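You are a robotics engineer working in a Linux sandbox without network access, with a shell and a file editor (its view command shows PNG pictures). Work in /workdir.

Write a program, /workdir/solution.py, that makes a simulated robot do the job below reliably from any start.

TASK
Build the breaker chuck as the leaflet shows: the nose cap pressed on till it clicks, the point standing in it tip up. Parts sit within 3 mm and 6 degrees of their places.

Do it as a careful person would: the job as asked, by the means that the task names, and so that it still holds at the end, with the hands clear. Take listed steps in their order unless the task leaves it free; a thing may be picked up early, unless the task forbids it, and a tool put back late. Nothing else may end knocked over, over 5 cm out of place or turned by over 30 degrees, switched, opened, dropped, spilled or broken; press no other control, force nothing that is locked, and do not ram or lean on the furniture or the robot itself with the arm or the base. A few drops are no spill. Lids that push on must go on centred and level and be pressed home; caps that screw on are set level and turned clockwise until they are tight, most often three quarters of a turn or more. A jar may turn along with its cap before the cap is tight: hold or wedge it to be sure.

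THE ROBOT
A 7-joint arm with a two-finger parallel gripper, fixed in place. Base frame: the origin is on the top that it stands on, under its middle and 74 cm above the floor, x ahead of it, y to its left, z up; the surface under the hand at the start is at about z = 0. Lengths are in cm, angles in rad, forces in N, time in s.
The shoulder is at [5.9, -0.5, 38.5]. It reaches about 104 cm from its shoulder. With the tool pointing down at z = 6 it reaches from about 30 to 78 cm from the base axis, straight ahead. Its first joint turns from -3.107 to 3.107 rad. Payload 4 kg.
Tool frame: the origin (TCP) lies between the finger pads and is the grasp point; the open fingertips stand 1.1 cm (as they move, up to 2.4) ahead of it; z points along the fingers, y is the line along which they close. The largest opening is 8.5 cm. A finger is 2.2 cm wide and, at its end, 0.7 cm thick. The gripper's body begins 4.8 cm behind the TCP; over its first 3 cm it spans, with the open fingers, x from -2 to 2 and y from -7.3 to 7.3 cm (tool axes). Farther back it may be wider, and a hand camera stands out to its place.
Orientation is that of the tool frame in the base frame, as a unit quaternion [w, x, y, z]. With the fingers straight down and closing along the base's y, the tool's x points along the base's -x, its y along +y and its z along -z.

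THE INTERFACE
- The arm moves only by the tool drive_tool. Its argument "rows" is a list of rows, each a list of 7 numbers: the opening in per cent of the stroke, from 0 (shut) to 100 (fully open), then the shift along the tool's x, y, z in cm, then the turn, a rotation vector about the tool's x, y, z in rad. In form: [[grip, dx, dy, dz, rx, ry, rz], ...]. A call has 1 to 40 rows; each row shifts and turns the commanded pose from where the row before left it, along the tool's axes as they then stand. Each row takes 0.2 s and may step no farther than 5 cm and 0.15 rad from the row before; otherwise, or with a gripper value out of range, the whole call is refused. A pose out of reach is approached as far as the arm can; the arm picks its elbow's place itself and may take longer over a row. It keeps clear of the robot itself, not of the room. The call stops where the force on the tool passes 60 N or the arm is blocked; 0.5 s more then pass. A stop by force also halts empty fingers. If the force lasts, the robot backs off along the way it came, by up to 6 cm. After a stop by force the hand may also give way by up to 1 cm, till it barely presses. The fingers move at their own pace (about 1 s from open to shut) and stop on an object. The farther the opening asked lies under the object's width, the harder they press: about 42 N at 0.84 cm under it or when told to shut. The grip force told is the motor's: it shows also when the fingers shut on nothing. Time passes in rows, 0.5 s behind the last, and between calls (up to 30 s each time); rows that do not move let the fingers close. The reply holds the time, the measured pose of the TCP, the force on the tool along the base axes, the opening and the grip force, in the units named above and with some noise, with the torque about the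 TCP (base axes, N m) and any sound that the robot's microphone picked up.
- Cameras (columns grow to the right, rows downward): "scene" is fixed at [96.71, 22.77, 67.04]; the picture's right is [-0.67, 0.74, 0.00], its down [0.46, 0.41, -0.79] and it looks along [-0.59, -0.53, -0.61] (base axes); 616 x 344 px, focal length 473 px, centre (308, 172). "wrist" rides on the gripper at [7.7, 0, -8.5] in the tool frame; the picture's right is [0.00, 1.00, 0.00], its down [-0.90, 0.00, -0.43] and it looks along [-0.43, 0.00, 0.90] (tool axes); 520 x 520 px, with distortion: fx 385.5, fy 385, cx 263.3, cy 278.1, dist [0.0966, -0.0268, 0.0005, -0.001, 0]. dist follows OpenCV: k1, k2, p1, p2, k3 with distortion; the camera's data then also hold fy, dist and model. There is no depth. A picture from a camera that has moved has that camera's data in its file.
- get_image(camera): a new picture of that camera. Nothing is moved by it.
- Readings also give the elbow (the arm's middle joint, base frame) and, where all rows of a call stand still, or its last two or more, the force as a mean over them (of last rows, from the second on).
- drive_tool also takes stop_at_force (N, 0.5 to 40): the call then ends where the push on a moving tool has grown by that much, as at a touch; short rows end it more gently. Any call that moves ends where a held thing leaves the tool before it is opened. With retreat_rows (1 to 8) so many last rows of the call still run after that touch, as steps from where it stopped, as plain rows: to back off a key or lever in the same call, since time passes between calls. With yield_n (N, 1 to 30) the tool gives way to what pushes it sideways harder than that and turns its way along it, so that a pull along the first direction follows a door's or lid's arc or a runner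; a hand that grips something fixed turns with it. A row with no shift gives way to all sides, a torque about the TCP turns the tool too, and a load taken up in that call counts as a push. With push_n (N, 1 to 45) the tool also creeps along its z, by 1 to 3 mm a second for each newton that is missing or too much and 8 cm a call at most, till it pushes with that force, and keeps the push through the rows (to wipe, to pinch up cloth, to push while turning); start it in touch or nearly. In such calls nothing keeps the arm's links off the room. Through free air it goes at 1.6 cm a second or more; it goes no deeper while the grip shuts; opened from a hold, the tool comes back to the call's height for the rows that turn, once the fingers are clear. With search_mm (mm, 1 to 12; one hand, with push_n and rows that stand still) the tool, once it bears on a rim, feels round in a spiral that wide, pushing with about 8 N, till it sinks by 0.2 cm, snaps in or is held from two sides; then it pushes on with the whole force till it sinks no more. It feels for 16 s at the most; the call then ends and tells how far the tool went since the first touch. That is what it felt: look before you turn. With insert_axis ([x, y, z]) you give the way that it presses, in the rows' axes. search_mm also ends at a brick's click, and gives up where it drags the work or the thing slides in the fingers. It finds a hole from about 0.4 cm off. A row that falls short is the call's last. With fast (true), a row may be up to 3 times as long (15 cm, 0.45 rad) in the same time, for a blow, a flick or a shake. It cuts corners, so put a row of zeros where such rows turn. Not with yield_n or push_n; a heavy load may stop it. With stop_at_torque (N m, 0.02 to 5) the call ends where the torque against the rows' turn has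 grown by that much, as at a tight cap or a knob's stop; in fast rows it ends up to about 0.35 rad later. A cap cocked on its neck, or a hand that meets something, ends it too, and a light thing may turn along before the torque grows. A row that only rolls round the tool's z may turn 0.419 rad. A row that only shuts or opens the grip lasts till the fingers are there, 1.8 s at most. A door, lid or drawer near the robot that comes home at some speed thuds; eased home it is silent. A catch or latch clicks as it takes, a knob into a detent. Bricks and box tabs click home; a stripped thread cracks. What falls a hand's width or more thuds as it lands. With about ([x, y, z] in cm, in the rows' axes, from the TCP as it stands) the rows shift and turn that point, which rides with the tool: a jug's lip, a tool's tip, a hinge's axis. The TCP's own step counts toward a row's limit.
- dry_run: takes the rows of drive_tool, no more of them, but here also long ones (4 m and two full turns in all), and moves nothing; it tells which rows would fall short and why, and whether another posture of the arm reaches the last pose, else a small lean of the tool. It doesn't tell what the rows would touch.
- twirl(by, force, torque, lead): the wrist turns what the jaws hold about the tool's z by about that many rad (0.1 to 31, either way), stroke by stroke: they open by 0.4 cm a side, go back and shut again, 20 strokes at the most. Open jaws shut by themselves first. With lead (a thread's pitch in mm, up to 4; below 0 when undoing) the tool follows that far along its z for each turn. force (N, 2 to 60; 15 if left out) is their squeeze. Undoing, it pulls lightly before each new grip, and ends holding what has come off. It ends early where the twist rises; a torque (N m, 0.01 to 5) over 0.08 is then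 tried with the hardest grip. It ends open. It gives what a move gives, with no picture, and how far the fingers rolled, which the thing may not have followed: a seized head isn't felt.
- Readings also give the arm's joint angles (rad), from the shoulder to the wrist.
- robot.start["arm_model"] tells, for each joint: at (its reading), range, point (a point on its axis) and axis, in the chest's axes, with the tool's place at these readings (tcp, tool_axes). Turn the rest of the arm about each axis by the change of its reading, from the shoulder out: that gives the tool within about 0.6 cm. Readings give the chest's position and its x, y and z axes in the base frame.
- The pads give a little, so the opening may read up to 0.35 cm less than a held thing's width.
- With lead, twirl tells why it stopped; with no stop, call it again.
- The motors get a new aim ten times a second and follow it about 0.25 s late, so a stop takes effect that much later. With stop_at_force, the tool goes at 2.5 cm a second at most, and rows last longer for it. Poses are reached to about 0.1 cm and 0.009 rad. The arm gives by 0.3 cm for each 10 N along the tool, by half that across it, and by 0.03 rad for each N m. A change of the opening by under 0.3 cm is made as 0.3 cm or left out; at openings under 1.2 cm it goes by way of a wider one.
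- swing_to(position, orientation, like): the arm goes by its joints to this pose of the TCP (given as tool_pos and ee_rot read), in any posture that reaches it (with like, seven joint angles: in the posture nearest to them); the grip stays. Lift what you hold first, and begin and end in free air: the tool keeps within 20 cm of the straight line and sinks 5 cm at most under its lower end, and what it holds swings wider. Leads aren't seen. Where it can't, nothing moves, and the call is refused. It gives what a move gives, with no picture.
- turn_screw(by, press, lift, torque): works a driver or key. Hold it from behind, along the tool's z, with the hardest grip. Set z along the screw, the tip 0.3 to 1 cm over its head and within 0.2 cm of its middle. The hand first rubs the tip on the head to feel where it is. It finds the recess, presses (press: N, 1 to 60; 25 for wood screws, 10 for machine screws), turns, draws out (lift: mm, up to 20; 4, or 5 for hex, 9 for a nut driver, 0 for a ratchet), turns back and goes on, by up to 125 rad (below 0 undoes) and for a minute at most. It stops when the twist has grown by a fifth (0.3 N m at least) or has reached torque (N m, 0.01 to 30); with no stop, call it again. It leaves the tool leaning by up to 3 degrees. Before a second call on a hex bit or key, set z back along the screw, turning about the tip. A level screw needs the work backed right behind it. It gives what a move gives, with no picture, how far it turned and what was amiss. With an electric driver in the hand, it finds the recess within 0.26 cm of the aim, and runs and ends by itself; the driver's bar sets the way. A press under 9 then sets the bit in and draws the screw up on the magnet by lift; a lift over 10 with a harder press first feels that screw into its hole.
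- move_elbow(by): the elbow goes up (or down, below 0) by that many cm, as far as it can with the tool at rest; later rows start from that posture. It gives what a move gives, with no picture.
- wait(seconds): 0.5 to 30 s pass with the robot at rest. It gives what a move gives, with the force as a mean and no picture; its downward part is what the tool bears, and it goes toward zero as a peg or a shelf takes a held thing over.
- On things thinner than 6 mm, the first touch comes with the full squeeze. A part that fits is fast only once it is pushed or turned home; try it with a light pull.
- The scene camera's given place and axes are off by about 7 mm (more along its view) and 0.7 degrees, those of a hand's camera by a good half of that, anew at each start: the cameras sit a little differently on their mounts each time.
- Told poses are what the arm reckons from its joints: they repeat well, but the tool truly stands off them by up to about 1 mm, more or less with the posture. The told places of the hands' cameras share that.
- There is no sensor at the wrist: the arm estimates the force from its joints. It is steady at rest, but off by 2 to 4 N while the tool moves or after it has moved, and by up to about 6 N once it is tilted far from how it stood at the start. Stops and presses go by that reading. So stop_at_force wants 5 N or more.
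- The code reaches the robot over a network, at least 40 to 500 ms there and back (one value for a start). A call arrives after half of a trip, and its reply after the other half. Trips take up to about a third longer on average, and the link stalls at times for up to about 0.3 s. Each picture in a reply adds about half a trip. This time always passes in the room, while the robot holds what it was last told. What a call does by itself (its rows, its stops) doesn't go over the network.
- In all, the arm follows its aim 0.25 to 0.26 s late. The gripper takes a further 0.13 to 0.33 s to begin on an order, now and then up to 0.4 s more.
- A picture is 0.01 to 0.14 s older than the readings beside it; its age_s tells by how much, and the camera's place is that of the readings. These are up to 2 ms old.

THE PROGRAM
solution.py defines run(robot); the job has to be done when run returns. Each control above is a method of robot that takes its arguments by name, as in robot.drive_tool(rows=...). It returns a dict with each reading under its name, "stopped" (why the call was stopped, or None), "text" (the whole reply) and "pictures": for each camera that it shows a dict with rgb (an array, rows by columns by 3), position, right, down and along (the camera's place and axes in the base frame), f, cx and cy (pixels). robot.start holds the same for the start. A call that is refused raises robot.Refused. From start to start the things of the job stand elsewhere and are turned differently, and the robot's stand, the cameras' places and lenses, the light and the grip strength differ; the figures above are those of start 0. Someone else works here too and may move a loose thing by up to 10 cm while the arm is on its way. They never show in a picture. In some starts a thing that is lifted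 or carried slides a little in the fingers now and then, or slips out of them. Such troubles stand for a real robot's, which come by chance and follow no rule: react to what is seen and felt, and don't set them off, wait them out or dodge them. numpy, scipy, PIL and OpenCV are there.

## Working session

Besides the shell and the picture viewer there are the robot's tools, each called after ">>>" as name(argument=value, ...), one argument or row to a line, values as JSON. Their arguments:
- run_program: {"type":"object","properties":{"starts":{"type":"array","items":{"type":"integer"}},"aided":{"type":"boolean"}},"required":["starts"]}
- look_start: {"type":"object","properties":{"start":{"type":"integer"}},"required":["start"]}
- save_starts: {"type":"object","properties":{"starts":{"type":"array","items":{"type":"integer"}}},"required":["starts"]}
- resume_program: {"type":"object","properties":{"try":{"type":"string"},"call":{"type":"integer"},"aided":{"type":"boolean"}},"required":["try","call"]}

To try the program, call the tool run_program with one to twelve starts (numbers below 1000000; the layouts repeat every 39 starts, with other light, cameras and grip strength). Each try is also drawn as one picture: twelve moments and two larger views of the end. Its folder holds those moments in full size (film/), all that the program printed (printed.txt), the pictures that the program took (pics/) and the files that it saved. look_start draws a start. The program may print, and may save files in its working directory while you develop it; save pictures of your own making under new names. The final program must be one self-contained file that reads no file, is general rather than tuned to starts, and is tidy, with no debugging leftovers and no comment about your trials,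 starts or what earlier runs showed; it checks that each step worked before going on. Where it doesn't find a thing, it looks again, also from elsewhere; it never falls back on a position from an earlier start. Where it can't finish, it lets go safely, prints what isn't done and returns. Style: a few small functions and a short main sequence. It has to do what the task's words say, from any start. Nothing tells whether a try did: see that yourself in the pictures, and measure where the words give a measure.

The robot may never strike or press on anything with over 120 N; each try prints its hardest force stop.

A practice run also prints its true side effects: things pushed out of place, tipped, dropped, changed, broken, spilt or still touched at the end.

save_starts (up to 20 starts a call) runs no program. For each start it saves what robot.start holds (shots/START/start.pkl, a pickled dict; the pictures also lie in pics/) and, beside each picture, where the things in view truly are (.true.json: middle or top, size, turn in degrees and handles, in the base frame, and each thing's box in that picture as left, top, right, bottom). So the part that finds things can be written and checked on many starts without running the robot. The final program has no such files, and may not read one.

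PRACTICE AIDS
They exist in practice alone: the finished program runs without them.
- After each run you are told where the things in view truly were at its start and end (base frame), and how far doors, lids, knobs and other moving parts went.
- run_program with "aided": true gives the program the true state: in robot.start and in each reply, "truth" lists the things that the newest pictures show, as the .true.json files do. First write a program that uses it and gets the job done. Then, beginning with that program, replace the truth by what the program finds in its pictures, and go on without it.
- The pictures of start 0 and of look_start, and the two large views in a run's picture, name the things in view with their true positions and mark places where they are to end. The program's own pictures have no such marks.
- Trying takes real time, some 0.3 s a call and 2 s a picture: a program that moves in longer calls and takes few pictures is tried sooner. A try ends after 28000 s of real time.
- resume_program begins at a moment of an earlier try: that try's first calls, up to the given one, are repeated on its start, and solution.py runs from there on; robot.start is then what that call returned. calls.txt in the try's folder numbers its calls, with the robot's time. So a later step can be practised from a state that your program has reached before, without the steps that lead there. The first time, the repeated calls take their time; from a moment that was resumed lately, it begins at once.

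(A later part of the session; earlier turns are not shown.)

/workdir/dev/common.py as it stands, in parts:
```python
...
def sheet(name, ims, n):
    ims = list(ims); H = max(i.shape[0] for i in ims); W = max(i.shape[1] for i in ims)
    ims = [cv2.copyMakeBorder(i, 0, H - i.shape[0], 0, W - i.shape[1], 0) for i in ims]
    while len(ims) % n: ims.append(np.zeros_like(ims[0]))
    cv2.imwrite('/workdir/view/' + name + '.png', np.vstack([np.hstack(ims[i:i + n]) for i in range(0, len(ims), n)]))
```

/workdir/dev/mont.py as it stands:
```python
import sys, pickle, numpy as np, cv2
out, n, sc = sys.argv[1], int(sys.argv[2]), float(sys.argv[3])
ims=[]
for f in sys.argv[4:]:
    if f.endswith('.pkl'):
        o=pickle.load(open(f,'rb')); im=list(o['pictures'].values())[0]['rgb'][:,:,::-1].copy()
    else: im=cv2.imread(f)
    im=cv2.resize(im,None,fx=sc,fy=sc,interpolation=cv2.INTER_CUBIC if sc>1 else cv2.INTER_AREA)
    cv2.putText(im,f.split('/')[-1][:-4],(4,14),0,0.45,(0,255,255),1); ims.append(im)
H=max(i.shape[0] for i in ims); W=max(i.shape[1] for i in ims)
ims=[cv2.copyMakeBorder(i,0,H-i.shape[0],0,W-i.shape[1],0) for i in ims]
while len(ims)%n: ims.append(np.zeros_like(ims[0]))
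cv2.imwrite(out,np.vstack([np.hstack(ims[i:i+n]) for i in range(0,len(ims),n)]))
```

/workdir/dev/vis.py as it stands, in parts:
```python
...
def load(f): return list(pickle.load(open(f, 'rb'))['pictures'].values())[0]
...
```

```bash
cd /workdir; cut -c1-220 runs/009_start0/printed.txt | head -120
```

```text
[0] spot spindle 0.6 [ 51.1  -19.23   0.  ]
[0] spot rack 0.81 [ 70.15 -20.09  -0.  ]
[0] spot leaflet 0.8 [ 56.41 -50.12  -0.  ]
[0] spot grip sleeve 0.72 [ 27.79 -14.64  -0.  ]
[0] spot buffer ring 0.72 [ 30.05 -37.62  -0.  ]
[0] spot locking ring 0.72 [ 49.48 -31.8   -0.  ]
[0] spot nose cap 0.78 [ 30.14 -28.14   0.  ]
[0] spot coil spring 0.57 [ 19.96 -28.57  -0.  ]
[1] travel [ 48.58 -17.78  44.07] cost 0.0 lifts 0.0 0.0 2 q [-0.35  0.07  0.    1.77  0.1   0.87 -0.22]
[4] spot spindle 0.76 [ 50.29 -18.89  -0.  ]
[4] spot rack 0.85 [ 69.49 -19.84   0.  ]
[4] spot grip sleeve 0.69 [ 27.   -13.93   0.  ]
[4] spot locking ring 0.67 [ 48.55 -31.46   0.  ]
[4] rack ends [0.12 0.51]
[4] travel [ 50.18 -18.82  21.35] cost 0.0 lifts 0.0 0.0 1 q [-0.38  0.5   0.    1.95  0.09  0.43 -0.22]
[6] calib [ 50.32 -18.98  -0.07] 8.95 0.76
[6] travel [ 48.14 -22.61  17.76] cost 0.0 lifts 0.0 0.0 1 q [-0.55  0.67  0.    1.71 -0.13  0.77 -1.45]
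[8] calib [ 51.05 -19.35  -0.06] 9.13 0.8
[8] travel [ 54.34 -21.22  14.53] cost 0.0 lifts 0.0 0.0 2 q [-0.43  0.97  0.    1.2  -0.03  1.23 -0.08]
[11] calib [ 50.4  -19.03   0.19] 8.89 0.73
[11] travel [ 51.4  -14.74  17.76] cost 0.0 lifts 0.0 0.0 2 q [-0.26  0.67  0.    1.72  0.13  0.76  1.48]
[14] calib [ 50.07 -19.74   0.21] 8.91 0.67
[14] mount [ 0.32 -0.23 -0.1 ] [0.31 0.12 0.03] spindle [ 50.51 -19.54] 9.0 rms px 0.32
[14] pockets [2.91 2.42]
[14] plan first locking roller [ 65.19 -20.53   2.  ] cost 3.27 tilt -25.0 yaw -155.86
[15] travel [ 63.79 -21.16  13.94] cost 0.0 lifts 0.0 0.0 3 q [-0.53  0.87  0.    1.55 -0.69  0.57 -1.63]
[19] rack [ 69.98 -20.5    0.  ] -170.95 0.93
[19] racked [-0.02  0.   -0.  ] 0.54 0.22
[19] plan first locking roller [ 65.67 -21.18   2.  ] cost 3.27 tilt -25.0 yaw -155.95
[20] travel [ 64.27 -21.81  13.94] cost 0.0 lifts 0.0 0.0 1 q [-0.53  0.88  0.    1.52 -0.68  0.58 -1.65]
[22] rack [ 70.02 -20.52   0.  ] -170.97 0.94
[22] racked [-0.01 -0.01 -0.  ] 0.55 0.17
[26] gripped 1.2 36.2 off [-0.    0.   -0.06]
[27] in hand [ 0.09 -0.07  0.  ] -0.03 [-0.22 -0.    0.24] -11.27 [0.29 0.38] w 1.2 36.2 TRUE [65.5, -21.3, 3.4] tilt 1 in tool [-0.11 -0.    2.91]
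[30] in hand [-0.07 -0.    0.  ] -0.03 [-0.39  0.01  0.15] 5.91 [0.39 0.62] w 1.2 36.5 TRUE [65.6, -21.3, 11.4] tilt 1 in tool [-0.15 -0.1   2.96]
[30] travel [ 55.47 -18.82  17.6 ] cost 0.12 lifts 0.0 0.0 2 q [-0.25  1.13  0.    0.83  0.2   1.68  0.37]
[33] in hand [ 0.08  0.03 -0.  ] 0.03 [ 0.05  0.03 -0.  ] 1.1 [0.65 0.68] w 1.2 36.4 TRUE [53.9, -19.1, 15.1] tilt 6 in tool [-0.12  0.03  2.93]
[36] in hand [ 0.01  0.02 -0.  ] 0.04 [ 0.09 -0.   -0.14] 0.97 [0.42 0.43] w 1.2 35.2 TRUE [52.8, -19.3, 5.7] tilt 6 in tool [-0.15  0.07  2.89]
[36] spindle [ 0.02 -0.05  0.01] 0.6
[36] line up [ 0.03 -0.    0.05] aim off [-0.03 -0.03 -0.03] [-0.04  0.12  0.05]
[38] push [-0.21 -0.04 -0.  ] [-4.1  0.5  1.8] True
[42] check first locking roller [0.01 0.02 0.15] 1.71 0.18 0.38 TRUE [52.4, -19.3, 3.8] tilt 0 in tool [ 4.09 -0.03 12.27]
[42] plan second locking roller [ 69.81 -20.55   2.  ] cost 14.0 tilt -20.0 yaw -170.97
[43] travel [ 68.46 -20.76  13.93] cost 0.0 lifts 0.0 0.0 3 q [-0.41  0.91  0.    1.39 -0.35  0.56 -2.3 ]
[47] rack [ 70.07 -20.51   0.  ] -170.94 0.94
[47] racked [-0.02 -0.   -0.  ] 0.51 0.25
[51] gripped 1.2 38.6 off [ 0.01  0.02 -0.04]
[52] in hand [-0.11  0.08 -0.  ] -0.01 [-0.57  0.    0.64] -12.67 [0.3  0.43] w 1.2 38.6 TRUE [69.7, -20.6, 3.4] tilt 1 in tool [-0.27 -0.05  2.82]
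[55] in hand [-0.02  0.   -0.  ] -0.01 [-0.64 -0.    0.23] 16.39 [0.33 0.53] w 1.2 38.1 TRUE [69.7, -20.6, 11.4] tilt 1 in tool [-0.28 -0.05  2.81]
[55] travel [ 44.79 -20.46  18.14] cost 0.93 lifts 0.0 0.0 1 q [-0.71  0.53  0.    2.17 -1.08  0.36 -1.26]
[57] in hand [-0.01  0.01 -0.  ] -0.0 [ 0.55 -0.01 -0.84] 3.36 [0.34 0.52] w 1.2 38.3 TRUE [46.1, -20.3, 15.7] tilt 4 in tool [-0.23 -0.1   2.73]
[60] in hand [-0.    0.07 -0.  ] 0.02 [-0.07  0.01  0.07] -0.15 [0.42 0.43] w 1.2 38.9 TRUE [48.1, -19.9, 5.8] tilt 7 in tool [-0.28  0.    2.72]
[60] spindle [ 0.02 -0.01 -0.01] 0.63
[60] line up [-0.03 -0.1   0.  ] aim off [ 0.05  0.02 -0.02] [-0.02 -0.19 -0.15]
[62] push [0.23 0.06 0.03] [5.2 2.  4.9] True
[66] check second locking roller [-0.01  0.03  0.12] 1.66 0.11 0.37 TRUE [48.5, -19.9, 3.8] tilt 0 in tool [ 3.37  0.04 12.41]
[66] plan locking ring [ 48.55 -31.46   0.  ] cost 1.96 tilt -24.0 yaw -30.0
[67] travel [ 48.83 -31.62  11.29] cost 0.22 lifts 0.0 0.15 3 q [-0.62  1.16  0.    0.94  0.04  1.46  0.08]
[71] close locking ring 0.77 [ 48.68 -32.16  -0.  ]
[75] gripped 5.91 36.5 off [ 0.08  0.02 -0.01]
[76] in hand [ 0.1  -0.01  0.01] -0.15 [-0.03 -0.04  0.21] -1.03 [0.68 0.8 ] w 5.91 36.5 TRUE [48.7, -32.2, 1.1] tilt 0 in tool [0.55 0.01 2.13]
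[79] in hand [-0.01 -0.01 -0.02] -0.04 [ 0.02 -0.01 -0.07] 0.16 [0.82 0.82] w 5.91 37.2 TRUE [48.7, -32.2, 9.0] tilt 0 in tool [0.67 0.05 2.14]
[79] travel [ 50.97 -19.78  18.54] cost 0.69 lifts 0.0 0.15 2 q [-0.41  0.95  0.    1.16  0.01  1.44  0.04]
[82] in hand [-0.01 -0.01 -0.01] 0.11 [ 0.   -0.01 -0.03] 0.21 [0.79 0.8 ] w 5.91 36.8 TRUE [50.7, -19.6, 16.3] tilt 1 in tool [ 0.58 -0.04  2.08]
[84] in hand [0.02 0.06 0.  ] 0.1 [0.02 0.06 0.01] 0.13 [0.84 0.84] w 5.91 36.3 TRUE [50.7, -19.7, 12.8] tilt 1 in tool [0.64 0.08 2.13]
[84] spindle [-0.04 -0.09  0.08] 0.66
[84] line up [-0.02 -0.09  0.1 ] aim off [-0.01  0.07 -0.01] [-0.02 -0.04  0.1 ]
[86] push [-0.05  0.03  5.22] [-0.5  2.2 -0.4] False
[87] push [-0.04  0.02  5.1 ] [ 0.2  2.3 -0.3] False
[89] in hand [-0.01  0.02 -0.  ] -0.1 [ 0.19 -0.07 -0.  ] -13.37 [0.22 0.71] w 5.91 35.8 TRUE [50.6, -19.5, 12.9] tilt 13 in tool [ 0.46 -0.01  2.21]
[89] spindle [-0.08 -0.03  0.06] 0.66
[89] line up [ 0.28 -0.31 -0.05] aim off [0.03 0.06 0.07] [-0.09 -0.06 -0.01]
[91] in hand [ 0.04  0.03 -0.03] -0.26 [ 0.06  0.03 -0.07] -0.47 [0.78 0.78] w 5.91 36.5 TRUE [50.7, -19.7, 13.0] tilt 1 in tool [0.5  0.03 2.12]
[91] spindle [-0.02 -0.05  0.06] 0.65
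[91] line up [-0.02 -0.05 -0.01] aim off [-0.01  0.03  0.05] [ 0.06 -0.01 -0.06]
[93] push [-0.12  0.14 -0.11] [ 0.   0.8 -0.1] True
[97] check locking ring [-0.01  0.02 -0.07] 2.04 0.62 0.67 TRUE [50.5, -19.6, 4.7] tilt 0 in tool [ 1.87 -0.   10.79]
[97] plan coil spring [ 19.96 -28.57  -0.  ] cost 2.38 tilt -12.0 yaw -60.0
[98] travel [ 20.09 -28.79  10.99] cost 0.0 lifts 0.0 0.0 1 q [-1.11  0.7   0.    2.07  0.02  0.58  0.04]
[100] close coil spring 0.66 [ 19.09 -28.82  -0.  ]
[100] plan coil spring [ 19.09 -28.82  -0.  ] cost 2.38 tilt -12.0 yaw -60.0
[101] travel [ 19.22 -29.04  10.99] cost 0.0 lifts 0.0 0.0 1 q [-1.13  0.7   0.    2.08  0.03  0.57  0.05]
[103] close coil spring 0.6 [ 18.82 -28.47  -0.  ]
[107] gripped 3.61 33.6 off [-0.01  0.02  0.01]
[108] in hand [ 0.09 -0.05  0.02] 0.38 [-0.02 -0.06  0.14] -0.08 [0.85 0.86] w 3.61 33.6 TRUE [18.9, -28.6, 1.2] tilt 0 in tool [ 0.28 -0.02  1.76]
[111] in hand [-0.01 -0.01 -0.  ] 0.16 [ 0.02 -0.01 -0.03] 0.44 [0.86 0.85] w 3.61 34.7 TRUE [18.9, -28.6, 9.2] tilt 0 in tool [ 0.23 -0.01  1.81]
[111] travel [ 50.65 -19.66  18.11] cost 0.07 lifts 0.0 0.0 1 q [-0.41  0.81  0.    1.41  0.01  1.13  0.04]
[113] in hand [ 0.02  0.05 -0.  ] -0.08 [ 0.13  0.06 -0.13] 0.55 [0.68 0.73] w 3.61 34.4 TRUE [50.6, -19.6, 16.3] tilt 0 in tool [0.32 0.03 1.74]
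[115] in hand [-0.   -0.02 -0.  ] 0.04 [ 0.08 -0.01 -0.09] 0.61 [0.68 0.72] w 3.61 34.4 TRUE [50.5, -19.6, 12.8] tilt 0 in tool [0.25 0.03 1.75]
[115] spindle [-0.04 -0.03  0.04] 0.63
[115] line up [-0.03 -0.03  0.09] aim off [-0.03 -0.02 -0.05] [ 0.09  0.04 -0.2 ]
[117] push [-0.06  0.03 -0.07] [0.  1.1 4.8] True
[121] check coil spring [-0.14  0.07 -0.04] 1.1 0.36 0.52 TRUE [50.4, -19.6, 6.9] tilt 0 in tool [1.82 0.08 8.92]
[121] plan buffer ring [ 30.05 -37.62  -0.  ] cost 0.47 tilt 0.0 yaw -60.0
[122] travel [ 30.05 -37.62  10.46] cost 0.0 lifts 0.0 0.0 1 q [-1.    0.77  0.    1.86 -0.    0.51 -0.04]
[124] close buffer ring 0.88 [ 28.83 -37.76  -0.  ]
[124] plan buffer ring [ 28.83 -37.76  -0.  ] cost 0.55 tilt 0.0 yaw -60.0
[125] travel [ 28.83 -37.76  10.46] cost 0.0 lifts 0.0 0.0 1 q [-1.03  0.76  0.    1.88 -0.    0.5  -0.02]
[127] close buffer ring 0.88 [ 28.83 -37.75  -0.  ]
[131] gripped 3.91 1.1 off [ 0.01 -0.   -0.01]
[132] in hand [ 0.06 -0.04  0.02] 0.3 [-0.09 -0.05  0.22] -0.32 [0.8  0.86] w 3.91 1.1 TRUE [28.9, -37.9, 0.6] tilt 0 in tool [0.15 0.02 1.87]
[135] in hand [0.15 0.   0.01] -0.06 [-0.18 -0.03  0.7 ] -1.88 [0.38 0.89] w 3.89 0.5 TRUE [28.9, -37.8, 8.1] tilt 0 in tool [ 0.11 -0.03  2.31]
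[135] travel [ 50.56 -19.63  18.29] cost 0.31 lifts 0.0 0.15 2 q [-0.42  0.66  0.    1.71 -0.    0.75  0.06]
[138] in hand [0.02 0.01 0.  ] 0.0 [-0.31  0.   -0.26] -4.98 [0.06 0.1 ] w 3.89 0.0 TRUE [28.9, -37.8, 0.6] tilt 0 in tool [-14.21  24.63  17.35]
Traceback (most recent call last):
  File "solution.py", line 1057, in run
    try: _run(_Spy(robot))
         ~~~~^^^^^^^^^^^^^
  File "solution.py", line 1023, in run
    put_in(arm, where, part, take(arm, where, part))
    ~~~~~~^^^^^^^^^^^^^^^^^^^^^^^^^^^^^^^^^^^^^^^^^^
  File "solution.py", line 981, in put_in
    hold = in_hand(arm, part, hold, arm.look())
  File "solution.py", line 933, in in_hand
    raise Setback(f"the {part.name} isn't in the hand")
<run_path>.Setback: the buffer ring isn't in the hand

cpu 23.851792856
```

```bash
cd /workdir; ls runs/009_start0/pics | tr '\n' ' ' | cut -c1-600; python - <<'EOF'
import cv2, numpy as np
ims=[]
for n in (27,30,33,36,52,55,57,60):
    im=cv2.imread(f'/workdir/runs/009_start0/pics/{n:03d}_wrist.png')
    if im is None: print(n); continue
    ims.append(cv2.resize((255*(im[270:430,195:315]/255)**.75).astype(np.uint8),None,fx=3.4,fy=3.4,interpolation=cv2.INTER_CUBIC))
cv2.imwrite('/workdir/view/a.png',np.vstack([np.hstack(ims[:4]),np.hstack(ims[4:])]))
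EOF
```

```text
000_scene.json 000_scene.png 000_wrist.json 000_wrist.png 005_wrist.json 005_wrist.png 008_wrist.json 008_wrist.png 011_wrist.json 011_wrist.png 015_wrist.json 015_wrist.png 019_wrist.json 019_wrist.png 026_wrist.json 026_wrist.png 030_wrist.json 030_wrist.png 036_wrist.json 036_wrist.png 040_wrist.json 040_wrist.png 044_wrist.json 044_wrist.png 048_wrist.json 048_wrist.png 055_wrist.json 055_wrist.png 062_wrist.json 062_wrist.png 068_wrist.json 068_wrist.png 072_wrist.json 072_wrist.png 074_wrist.json 074_wrist.png 078_wrist.json 078_wrist.png 085_wrist.json 085_wrist.png 091_wrist.json 091_w
27
33
52
57
60[ WARN:0@0.011] global loadsave.cpp:275 findDecoder imread_('/workdir/runs/009_start0/pics/027_wrist.png'): can't open/read file: check file path/integrity
[ WARN:0@0.023] global loadsave.cpp:275 findDecoder imread_('/workdir/runs/009_start0/pics/033_wrist.png'): can't open/read file: check file path/integrity
[ WARN:0@0.032] global loadsave.cpp:275 findDecoder imread_('/workdir/runs/009_start0/pics/052_wrist.png'): can't open/read file: check file path/integrity
[ WARN:0@0.040] global loadsave.cpp:275 findDecoder imread_('/workdir/runs/009_start0/pics/057_wrist.png'): can't open/read file: check file path/integrity
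[ WARN:0@0.041] global loadsave.cpp:275 findDecoder imread_('/workdir/runs/009_start0/pics/060_wrist.png'): can't open/read file: check file path/integrity
Traceback (most recent call last):
  File "<stdin>", line 7, in <module>
ValueError: need at least one array to concatenate
```

View /workdir/view/a.png

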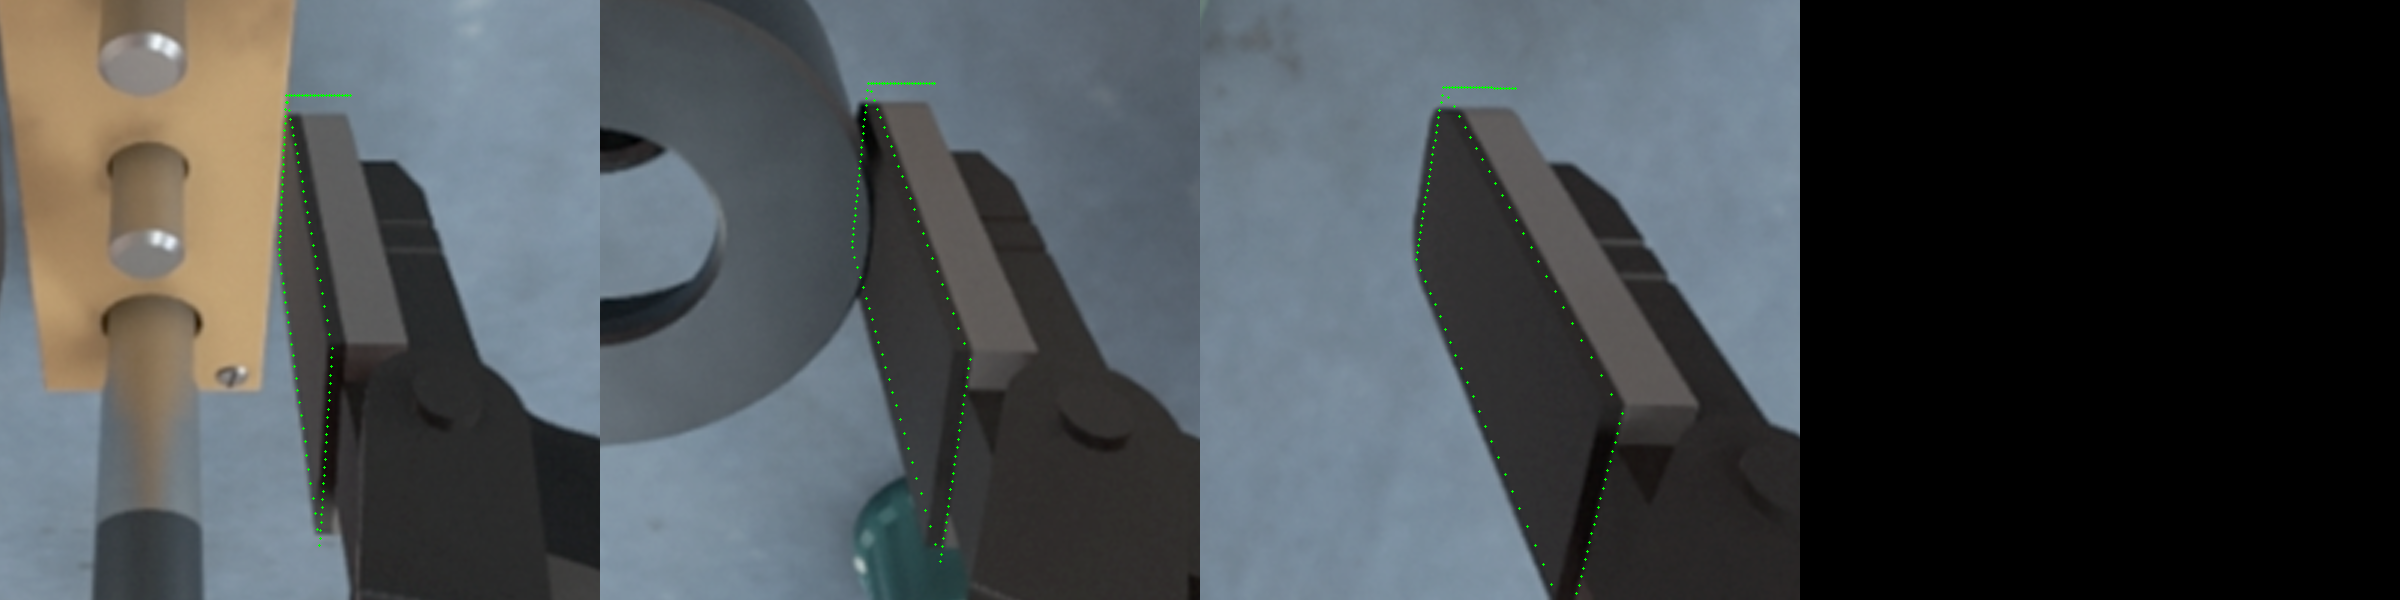

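```bash
cd /workdir; cat >> dev/common.py <<'EOF'
def run_dir(r):
    return r if os.path.isdir(str(r)) else sorted(glob.glob(f'/workdir/runs/{int(r):03d}_*'))[0]
def pics_of(r):
    """call number -> picture dict"""
    d = run_dir(r); calls = [int(l.split()[0]) for l in open(d + '/calls.txt') if 'get_image' in l]
    fs = [f for f in sorted(glob.glob(d + '/pics/*.png'), key=lambda f: int(os.path.basename(f).split('_')[0])) if not os.path.basename(f).startswith('000')]
    if len(fs) != len(calls): print('mismatch', len(fs), len(calls))
    class P(dict):
        def __missing__(s, n):
            f = fs[calls.index(n)]; j = json.load(open(f[:-3] + 'json')); j['rgb'] = cv2.imread(f)[:, :, ::-1].copy(); j['file'] = f
            return j
    p = P(); p.calls = calls
    return p
EOF
cat > dev/crop.py <<'EOF'
"""crop.py run x0,y0,x1,y1 scale ncols calls..."""
from common import *
P = pics_of(sys.argv[1]); x0, y0, x1, y1 = map(int, sys.argv[2].split(',')); sc = float(sys.argv[3]); ims = []
for n in map(int, sys.argv[5:]):
    im = cv2.resize((255 * (P[n]['rgb'][y0:y1, x0:x1, ::-1] / 255) ** .75).astype(np.uint8), None, fx=sc, fy=sc, interpolation=cv2.INTER_CUBIC if sc > 1 else cv2.INTER_AREA)
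    cv2.putText(im, str(n), (4, 14), 0, .5, (0, 255, 255), 1); ims.append(im)
sheet('a', ims, int(sys.argv[4]))
EOF
python dev/crop.py 9 195,270,315,430 3.2 4 27 30 33 36 52 55 57 60
```

```text
(no output)
```

View /workdir/view/a.png

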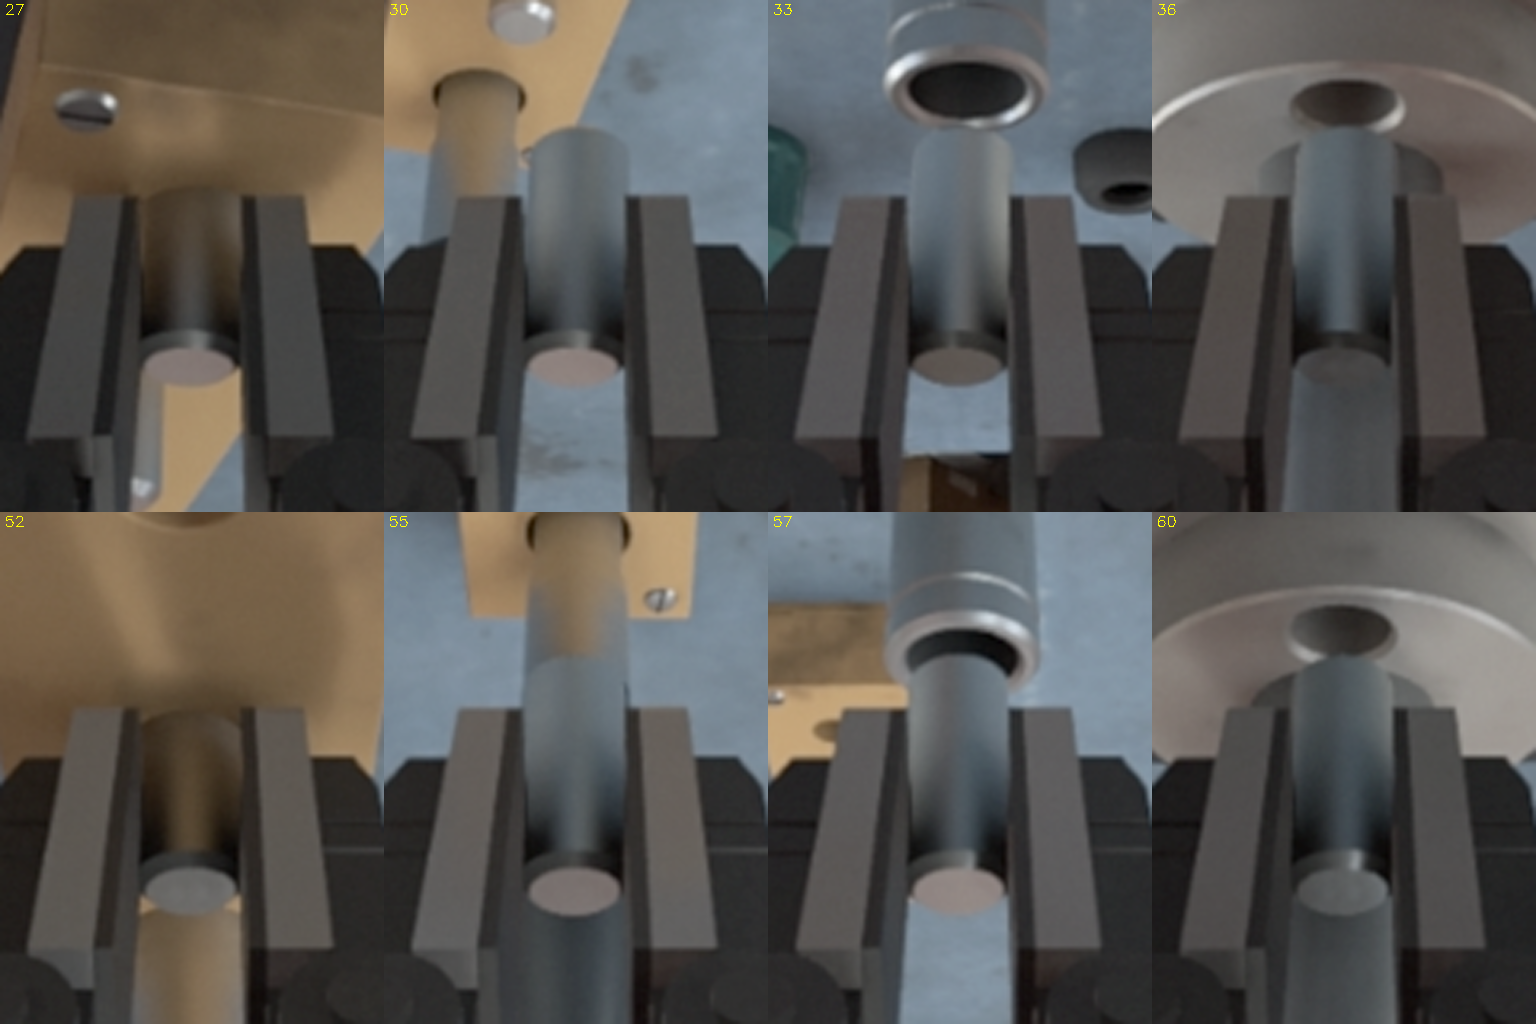

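```bash
cd /workdir; grep -n -E "grip|buffer|cap|^in " runs/007_start0/printed.txt | sed -n '14,60p' | cut -c1-150; echo; cut -c1-150 runs/008_start0/printed.txt | head -40; python dev/mont.py view/b.png 4 0.75 runs/007_start0/buffer_{grip,hover,in,out}.pkl runs/008_start0/buffer_{grip,hover,in,out}.pkl
```

```text
36:in [ 50.51       -19.53         8.51248608] 116.8 [50.54, -19.54, 8.73] F [-0.4, 0.4, 2.1] w 3.61 40.3 stopped in row 22: the force on the tool cha
38:buffer at 129.3 [28.82, -37.9, 2.47] F [2.0, 0.7, 0.3] w 6.55 0.1 None {}
39:grip 0.0 131.3 [28.82, -37.9, 2.46] F [1.3, 0.2, 0.5] w 3.96 1.1 None {'mean force': [1.63, 0.44, 0.36]}
40:grip 0.2 132.8 [28.82, -37.89, 2.47] F [-0.5, 0.0, 0.8] w 3.84 1.9 None {'mean force': [0.1, 0.04, 1.16]}
41:grip 0.5 134.4 [28.82, -37.89, 2.47] F [-0.3, 0.1, 1.1] w 3.56 1.1 None {'mean force': [-0.47, 0.04, 1.32]}
42:grip 1.0 135.8 [28.8, -37.91, 2.57] F [-0.2, 1.8, 4.0] w 3.04 3.7 None {'mean force': [-0.4, 1.34, 3.29]}
46:in [ 50.51      -19.53       10.3641711] 144.7 [50.55, -19.54, 13.22] F [0.0, 1.8, 0.3] w 3.04 3.8 stopped in row 6: the force on the tool changed 
47:   truth buffer ring [50.7, -19.3, 10.9] 33
49:grip 0.0 159.6 [27.11, -14.51, 4.05] F [0.6, 1.7, 2.0] w 5.45 0.0 None {'mean force': [0.5, 1.51, 1.92]}
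50:grip 0.2 160.8 [27.11, -14.52, 4.07] F [-0.1, 1.4, 2.0] w 5.31 30.4 None {'mean force': [0.1, 1.41, 2.11]}
51:grip 0.5 162.1 [27.11, -14.53, 4.07] F [-0.6, 1.4, 2.2] w 5.31 21.2 None {'mean force': [-0.18, 1.46, 2.0]}
52:grip 1.0 163.5 [27.11, -14.53, 4.08] F [-0.6, 1.4, 2.5] w 5.31 40.8 None {'mean force': [-0.52, 1.34, 2.54]}
56:in [ 50.51       -19.53         9.53291665] 172.6 [50.63, -19.49, 14.91] F [1.5, 1.3, 1.4] w 5.31 40.3 stopped in row 6: the force on the tool chan
57:   truth grip sleeve [50.6, -19.5, 10.9] 18
58:cap at 184.5 [29.32, -28.21, 2.72] F [0.8, 1.1, 0.7] w 6.33 0.0 None {}
59:grip 0.0 186.4 [29.3, -28.19, 2.71] F [0.7, 1.2, 1.3] w 3.84 0.2 None {'mean force': [0.74, 1.25, 1.09]}
60:grip 0.2 188.2 [29.3, -28.19, 2.73] F [1.2, 1.0, 1.7] w 3.61 1.8 None {'mean force': [0.85, 1.19, 1.51]}
61:grip 0.5 189.8 [29.3, -28.19, 2.75] F [1.0, 1.0, 1.5] w 3.4 4.0 None {'mean force': [0.98, 0.97, 1.54]}
62:grip 1.0 191.4 [29.3, -28.19, 2.69] F [0.8, 0.9, 0.9] w 3.04 9.6 None {'mean force': [0.61, 0.97, 1.93]}
66:in [ 50.51       -19.53        12.18927544] 199.4 [50.67, -19.33, 14.8] F [1.2, 2.4, 4.5] w 3.08 10.4 stopped in row 3: the force on the tool chang
74:grip_width: 2.99
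75:grip_force: 12.3
82:   truth rubber nose cap [50.6, -19.4, 13.3] 1
84:grip 219.6 [74.19, -19.92, 12.21] F [-0.8, 1.4, 0.0] w 1.79 41.4 None {'mean force': [-0.96, 1.43, -0.14]}
87:in 228.8 [50.66, -19.69, 24.07] F [0.0, 0.8, 1.7] w 1.79 41.6 stopped in row 4: the force on the tool changed by as much as was asked; the commande
89:   truth buffer ring [50.5, -19.6, 8.7] 0
90:   truth grip sleeve [50.5, -19.6, 7.7] 0
92:   truth rubber nose cap [28.9, -27.2, 0.9] 0

buffer at 129.1 [28.76, -37.83, 2.42] F [0.8, 0.6, 1.4] w 6.55 0.0  {}
grip 130.9 [28.77, -37.83, 2.45] F [-0.1, 0.8, 0.8] w 3.91 1.5  {}
lift 134.2 [28.81, -37.94, 19.53] F [-0.2, 0.1, 1.4] w 3.91 1.6  {}
hover 138.0 [50.57, -19.55, 14.26] F [1.4, 0.8, 0.3] w 3.91 2.1  {}
in [ 50.51      -19.53       10.5641711] 141.2 [50.5, -19.6, 12.99] F [0.9, 0.8, 0.5] w 3.91 2.1 stopped in row 12: the force o {}
   truth buffer ring [50.5, -19.6, 10.8] 14 [9.5, 12.0]
sleeve at 153.4 [27.11, -14.51, 3.97] F [0.5, 0.6, 1.8] w 7.91 0.1  {}
grip 155.4 [27.11, -14.51, 3.99] F [0.1, 0.6, 2.5] w 5.31 33.5  {}
lift 158.7 [27.04, -14.48, 21.01] F [0.5, 1.0, 0.9] w 5.31 34.2  {}
hover 162.8 [50.54, -19.55, 15.81] F [-0.1, 0.8, 0.6] w 5.31 34.5  {}
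in [ 50.51       -19.53         9.73291665] 172.6 [50.54, -19.54, 9.73] F [-0.3, 1.5, 5.5] w 5.31 34.2  {}
   truth grip sleeve [50.5, -19.5, 7.7] 0 [5.7, 9.7]
cap at 184.6 [29.33, -28.18, 2.64] F [0.5, 1.3, 0.2] w 6.33 0.0  {}
grip 186.5 [29.31, -28.19, 2.66] F [0.5, 1.3, 1.3] w 3.68 1.4  {}
lift 189.7 [29.27, -28.16, 19.73] F [-0.1, 1.3, 1.1] w 3.68 1.4  {}
hover 193.3 [50.54, -19.5, 14.43] F [-0.1, -0.1, 0.4] w 3.73 2.4  {}
in [ 50.51       -19.53        12.38927544] 197.5 [50.49, -19.6, 12.56] F [1.5, 1.1, 0.6] w 3.8 5.7 stopped in row 15: the force o {}
   truth rubber nose cap [50.5, -19.6, 10.8] 0 [9.9, 11.6]
touch [ 50.51       -19.53        13.83236426] 207.7 [50.58, -19.46, 14.05] F [0.1, 1.3, 1.9] w 1.96 0.0 stopped in row 19: the force o {}
   truth rubber nose cap [50.5, -19.6, 10.8] 0 [9.9, 11.6]
press 208.9 [50.57, -19.5, 14.04] F [-0.6, 1.1, 5.2] w 1.96 0.4  {}
   truth rubber nose cap [50.5, -19.6, 10.8] 0 [9.9, 11.6]
press 210.2 [50.57, -19.51, 14.03] F [-1.5, 2.0, 9.4] w 1.96 0.0  {}
   truth rubber nose cap [50.5, -19.6, 10.8] 0 [9.9, 11.6]
press 211.4 [50.56, -19.54, 13.96] F [-1.1, 3.2, 5.2] w 1.96 0.3  {'heard': 'snap'}
   truth rubber nose cap [50.5, -19.6, 10.7] 0 [9.8, 11.5]
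press 212.7 [50.55, -19.52, 13.93] F [-2.4, 2.6, 14.3] w 1.96 0.8  {}
   truth rubber nose cap [50.5, -19.6, 10.7] 0 [9.8, 11.5]
press 213.9 [50.57, -19.53, 13.93] F [-4.1, 3.4, 20.0] w 2.0 1.5  {}
   truth rubber nose cap [50.5, -19.6, 10.7] 0 [9.8, 11.5]
press 215.2 [50.57, -19.53, 13.93] F [-5.1, 3.9, 23.7] w 2.0 1.4  {}
   truth rubber nose cap [50.5, -19.6, 10.7] 0 [9.8, 11.5]
press 216.4 [50.57, -19.52, 13.93] F [-6.5, 4.4, 27.6] w 2.0 1.2  {}
   truth rubber nose cap [50.5, -19.6, 10.7] 0 [9.8, 11.5]
press 217.7 [50.58, -19.52, 13.93] F [-7.7, 4.9, 31.5] w 2.0 1.7  {}
   truth rubber nose cap [50.5, -19.6, 10.7] 0 [9.8, 11.5]
press 218.9 [50.6, -19.51, 13.92] F [-8.5, 4.6, 35.2] w 2.05 3.1  {}
   truth rubber nose cap [50.5, -19.6, 10.7] 0 [9.8, 11.5]
   truth rubber nose cap [50.5, -19.6, 10.7] 0 [9.8, 11.5]
point at 232.4 [74.17, -19.87, 12.12] F [0.1, 0.7, 0.7] w 4.55 0.0  {}
```

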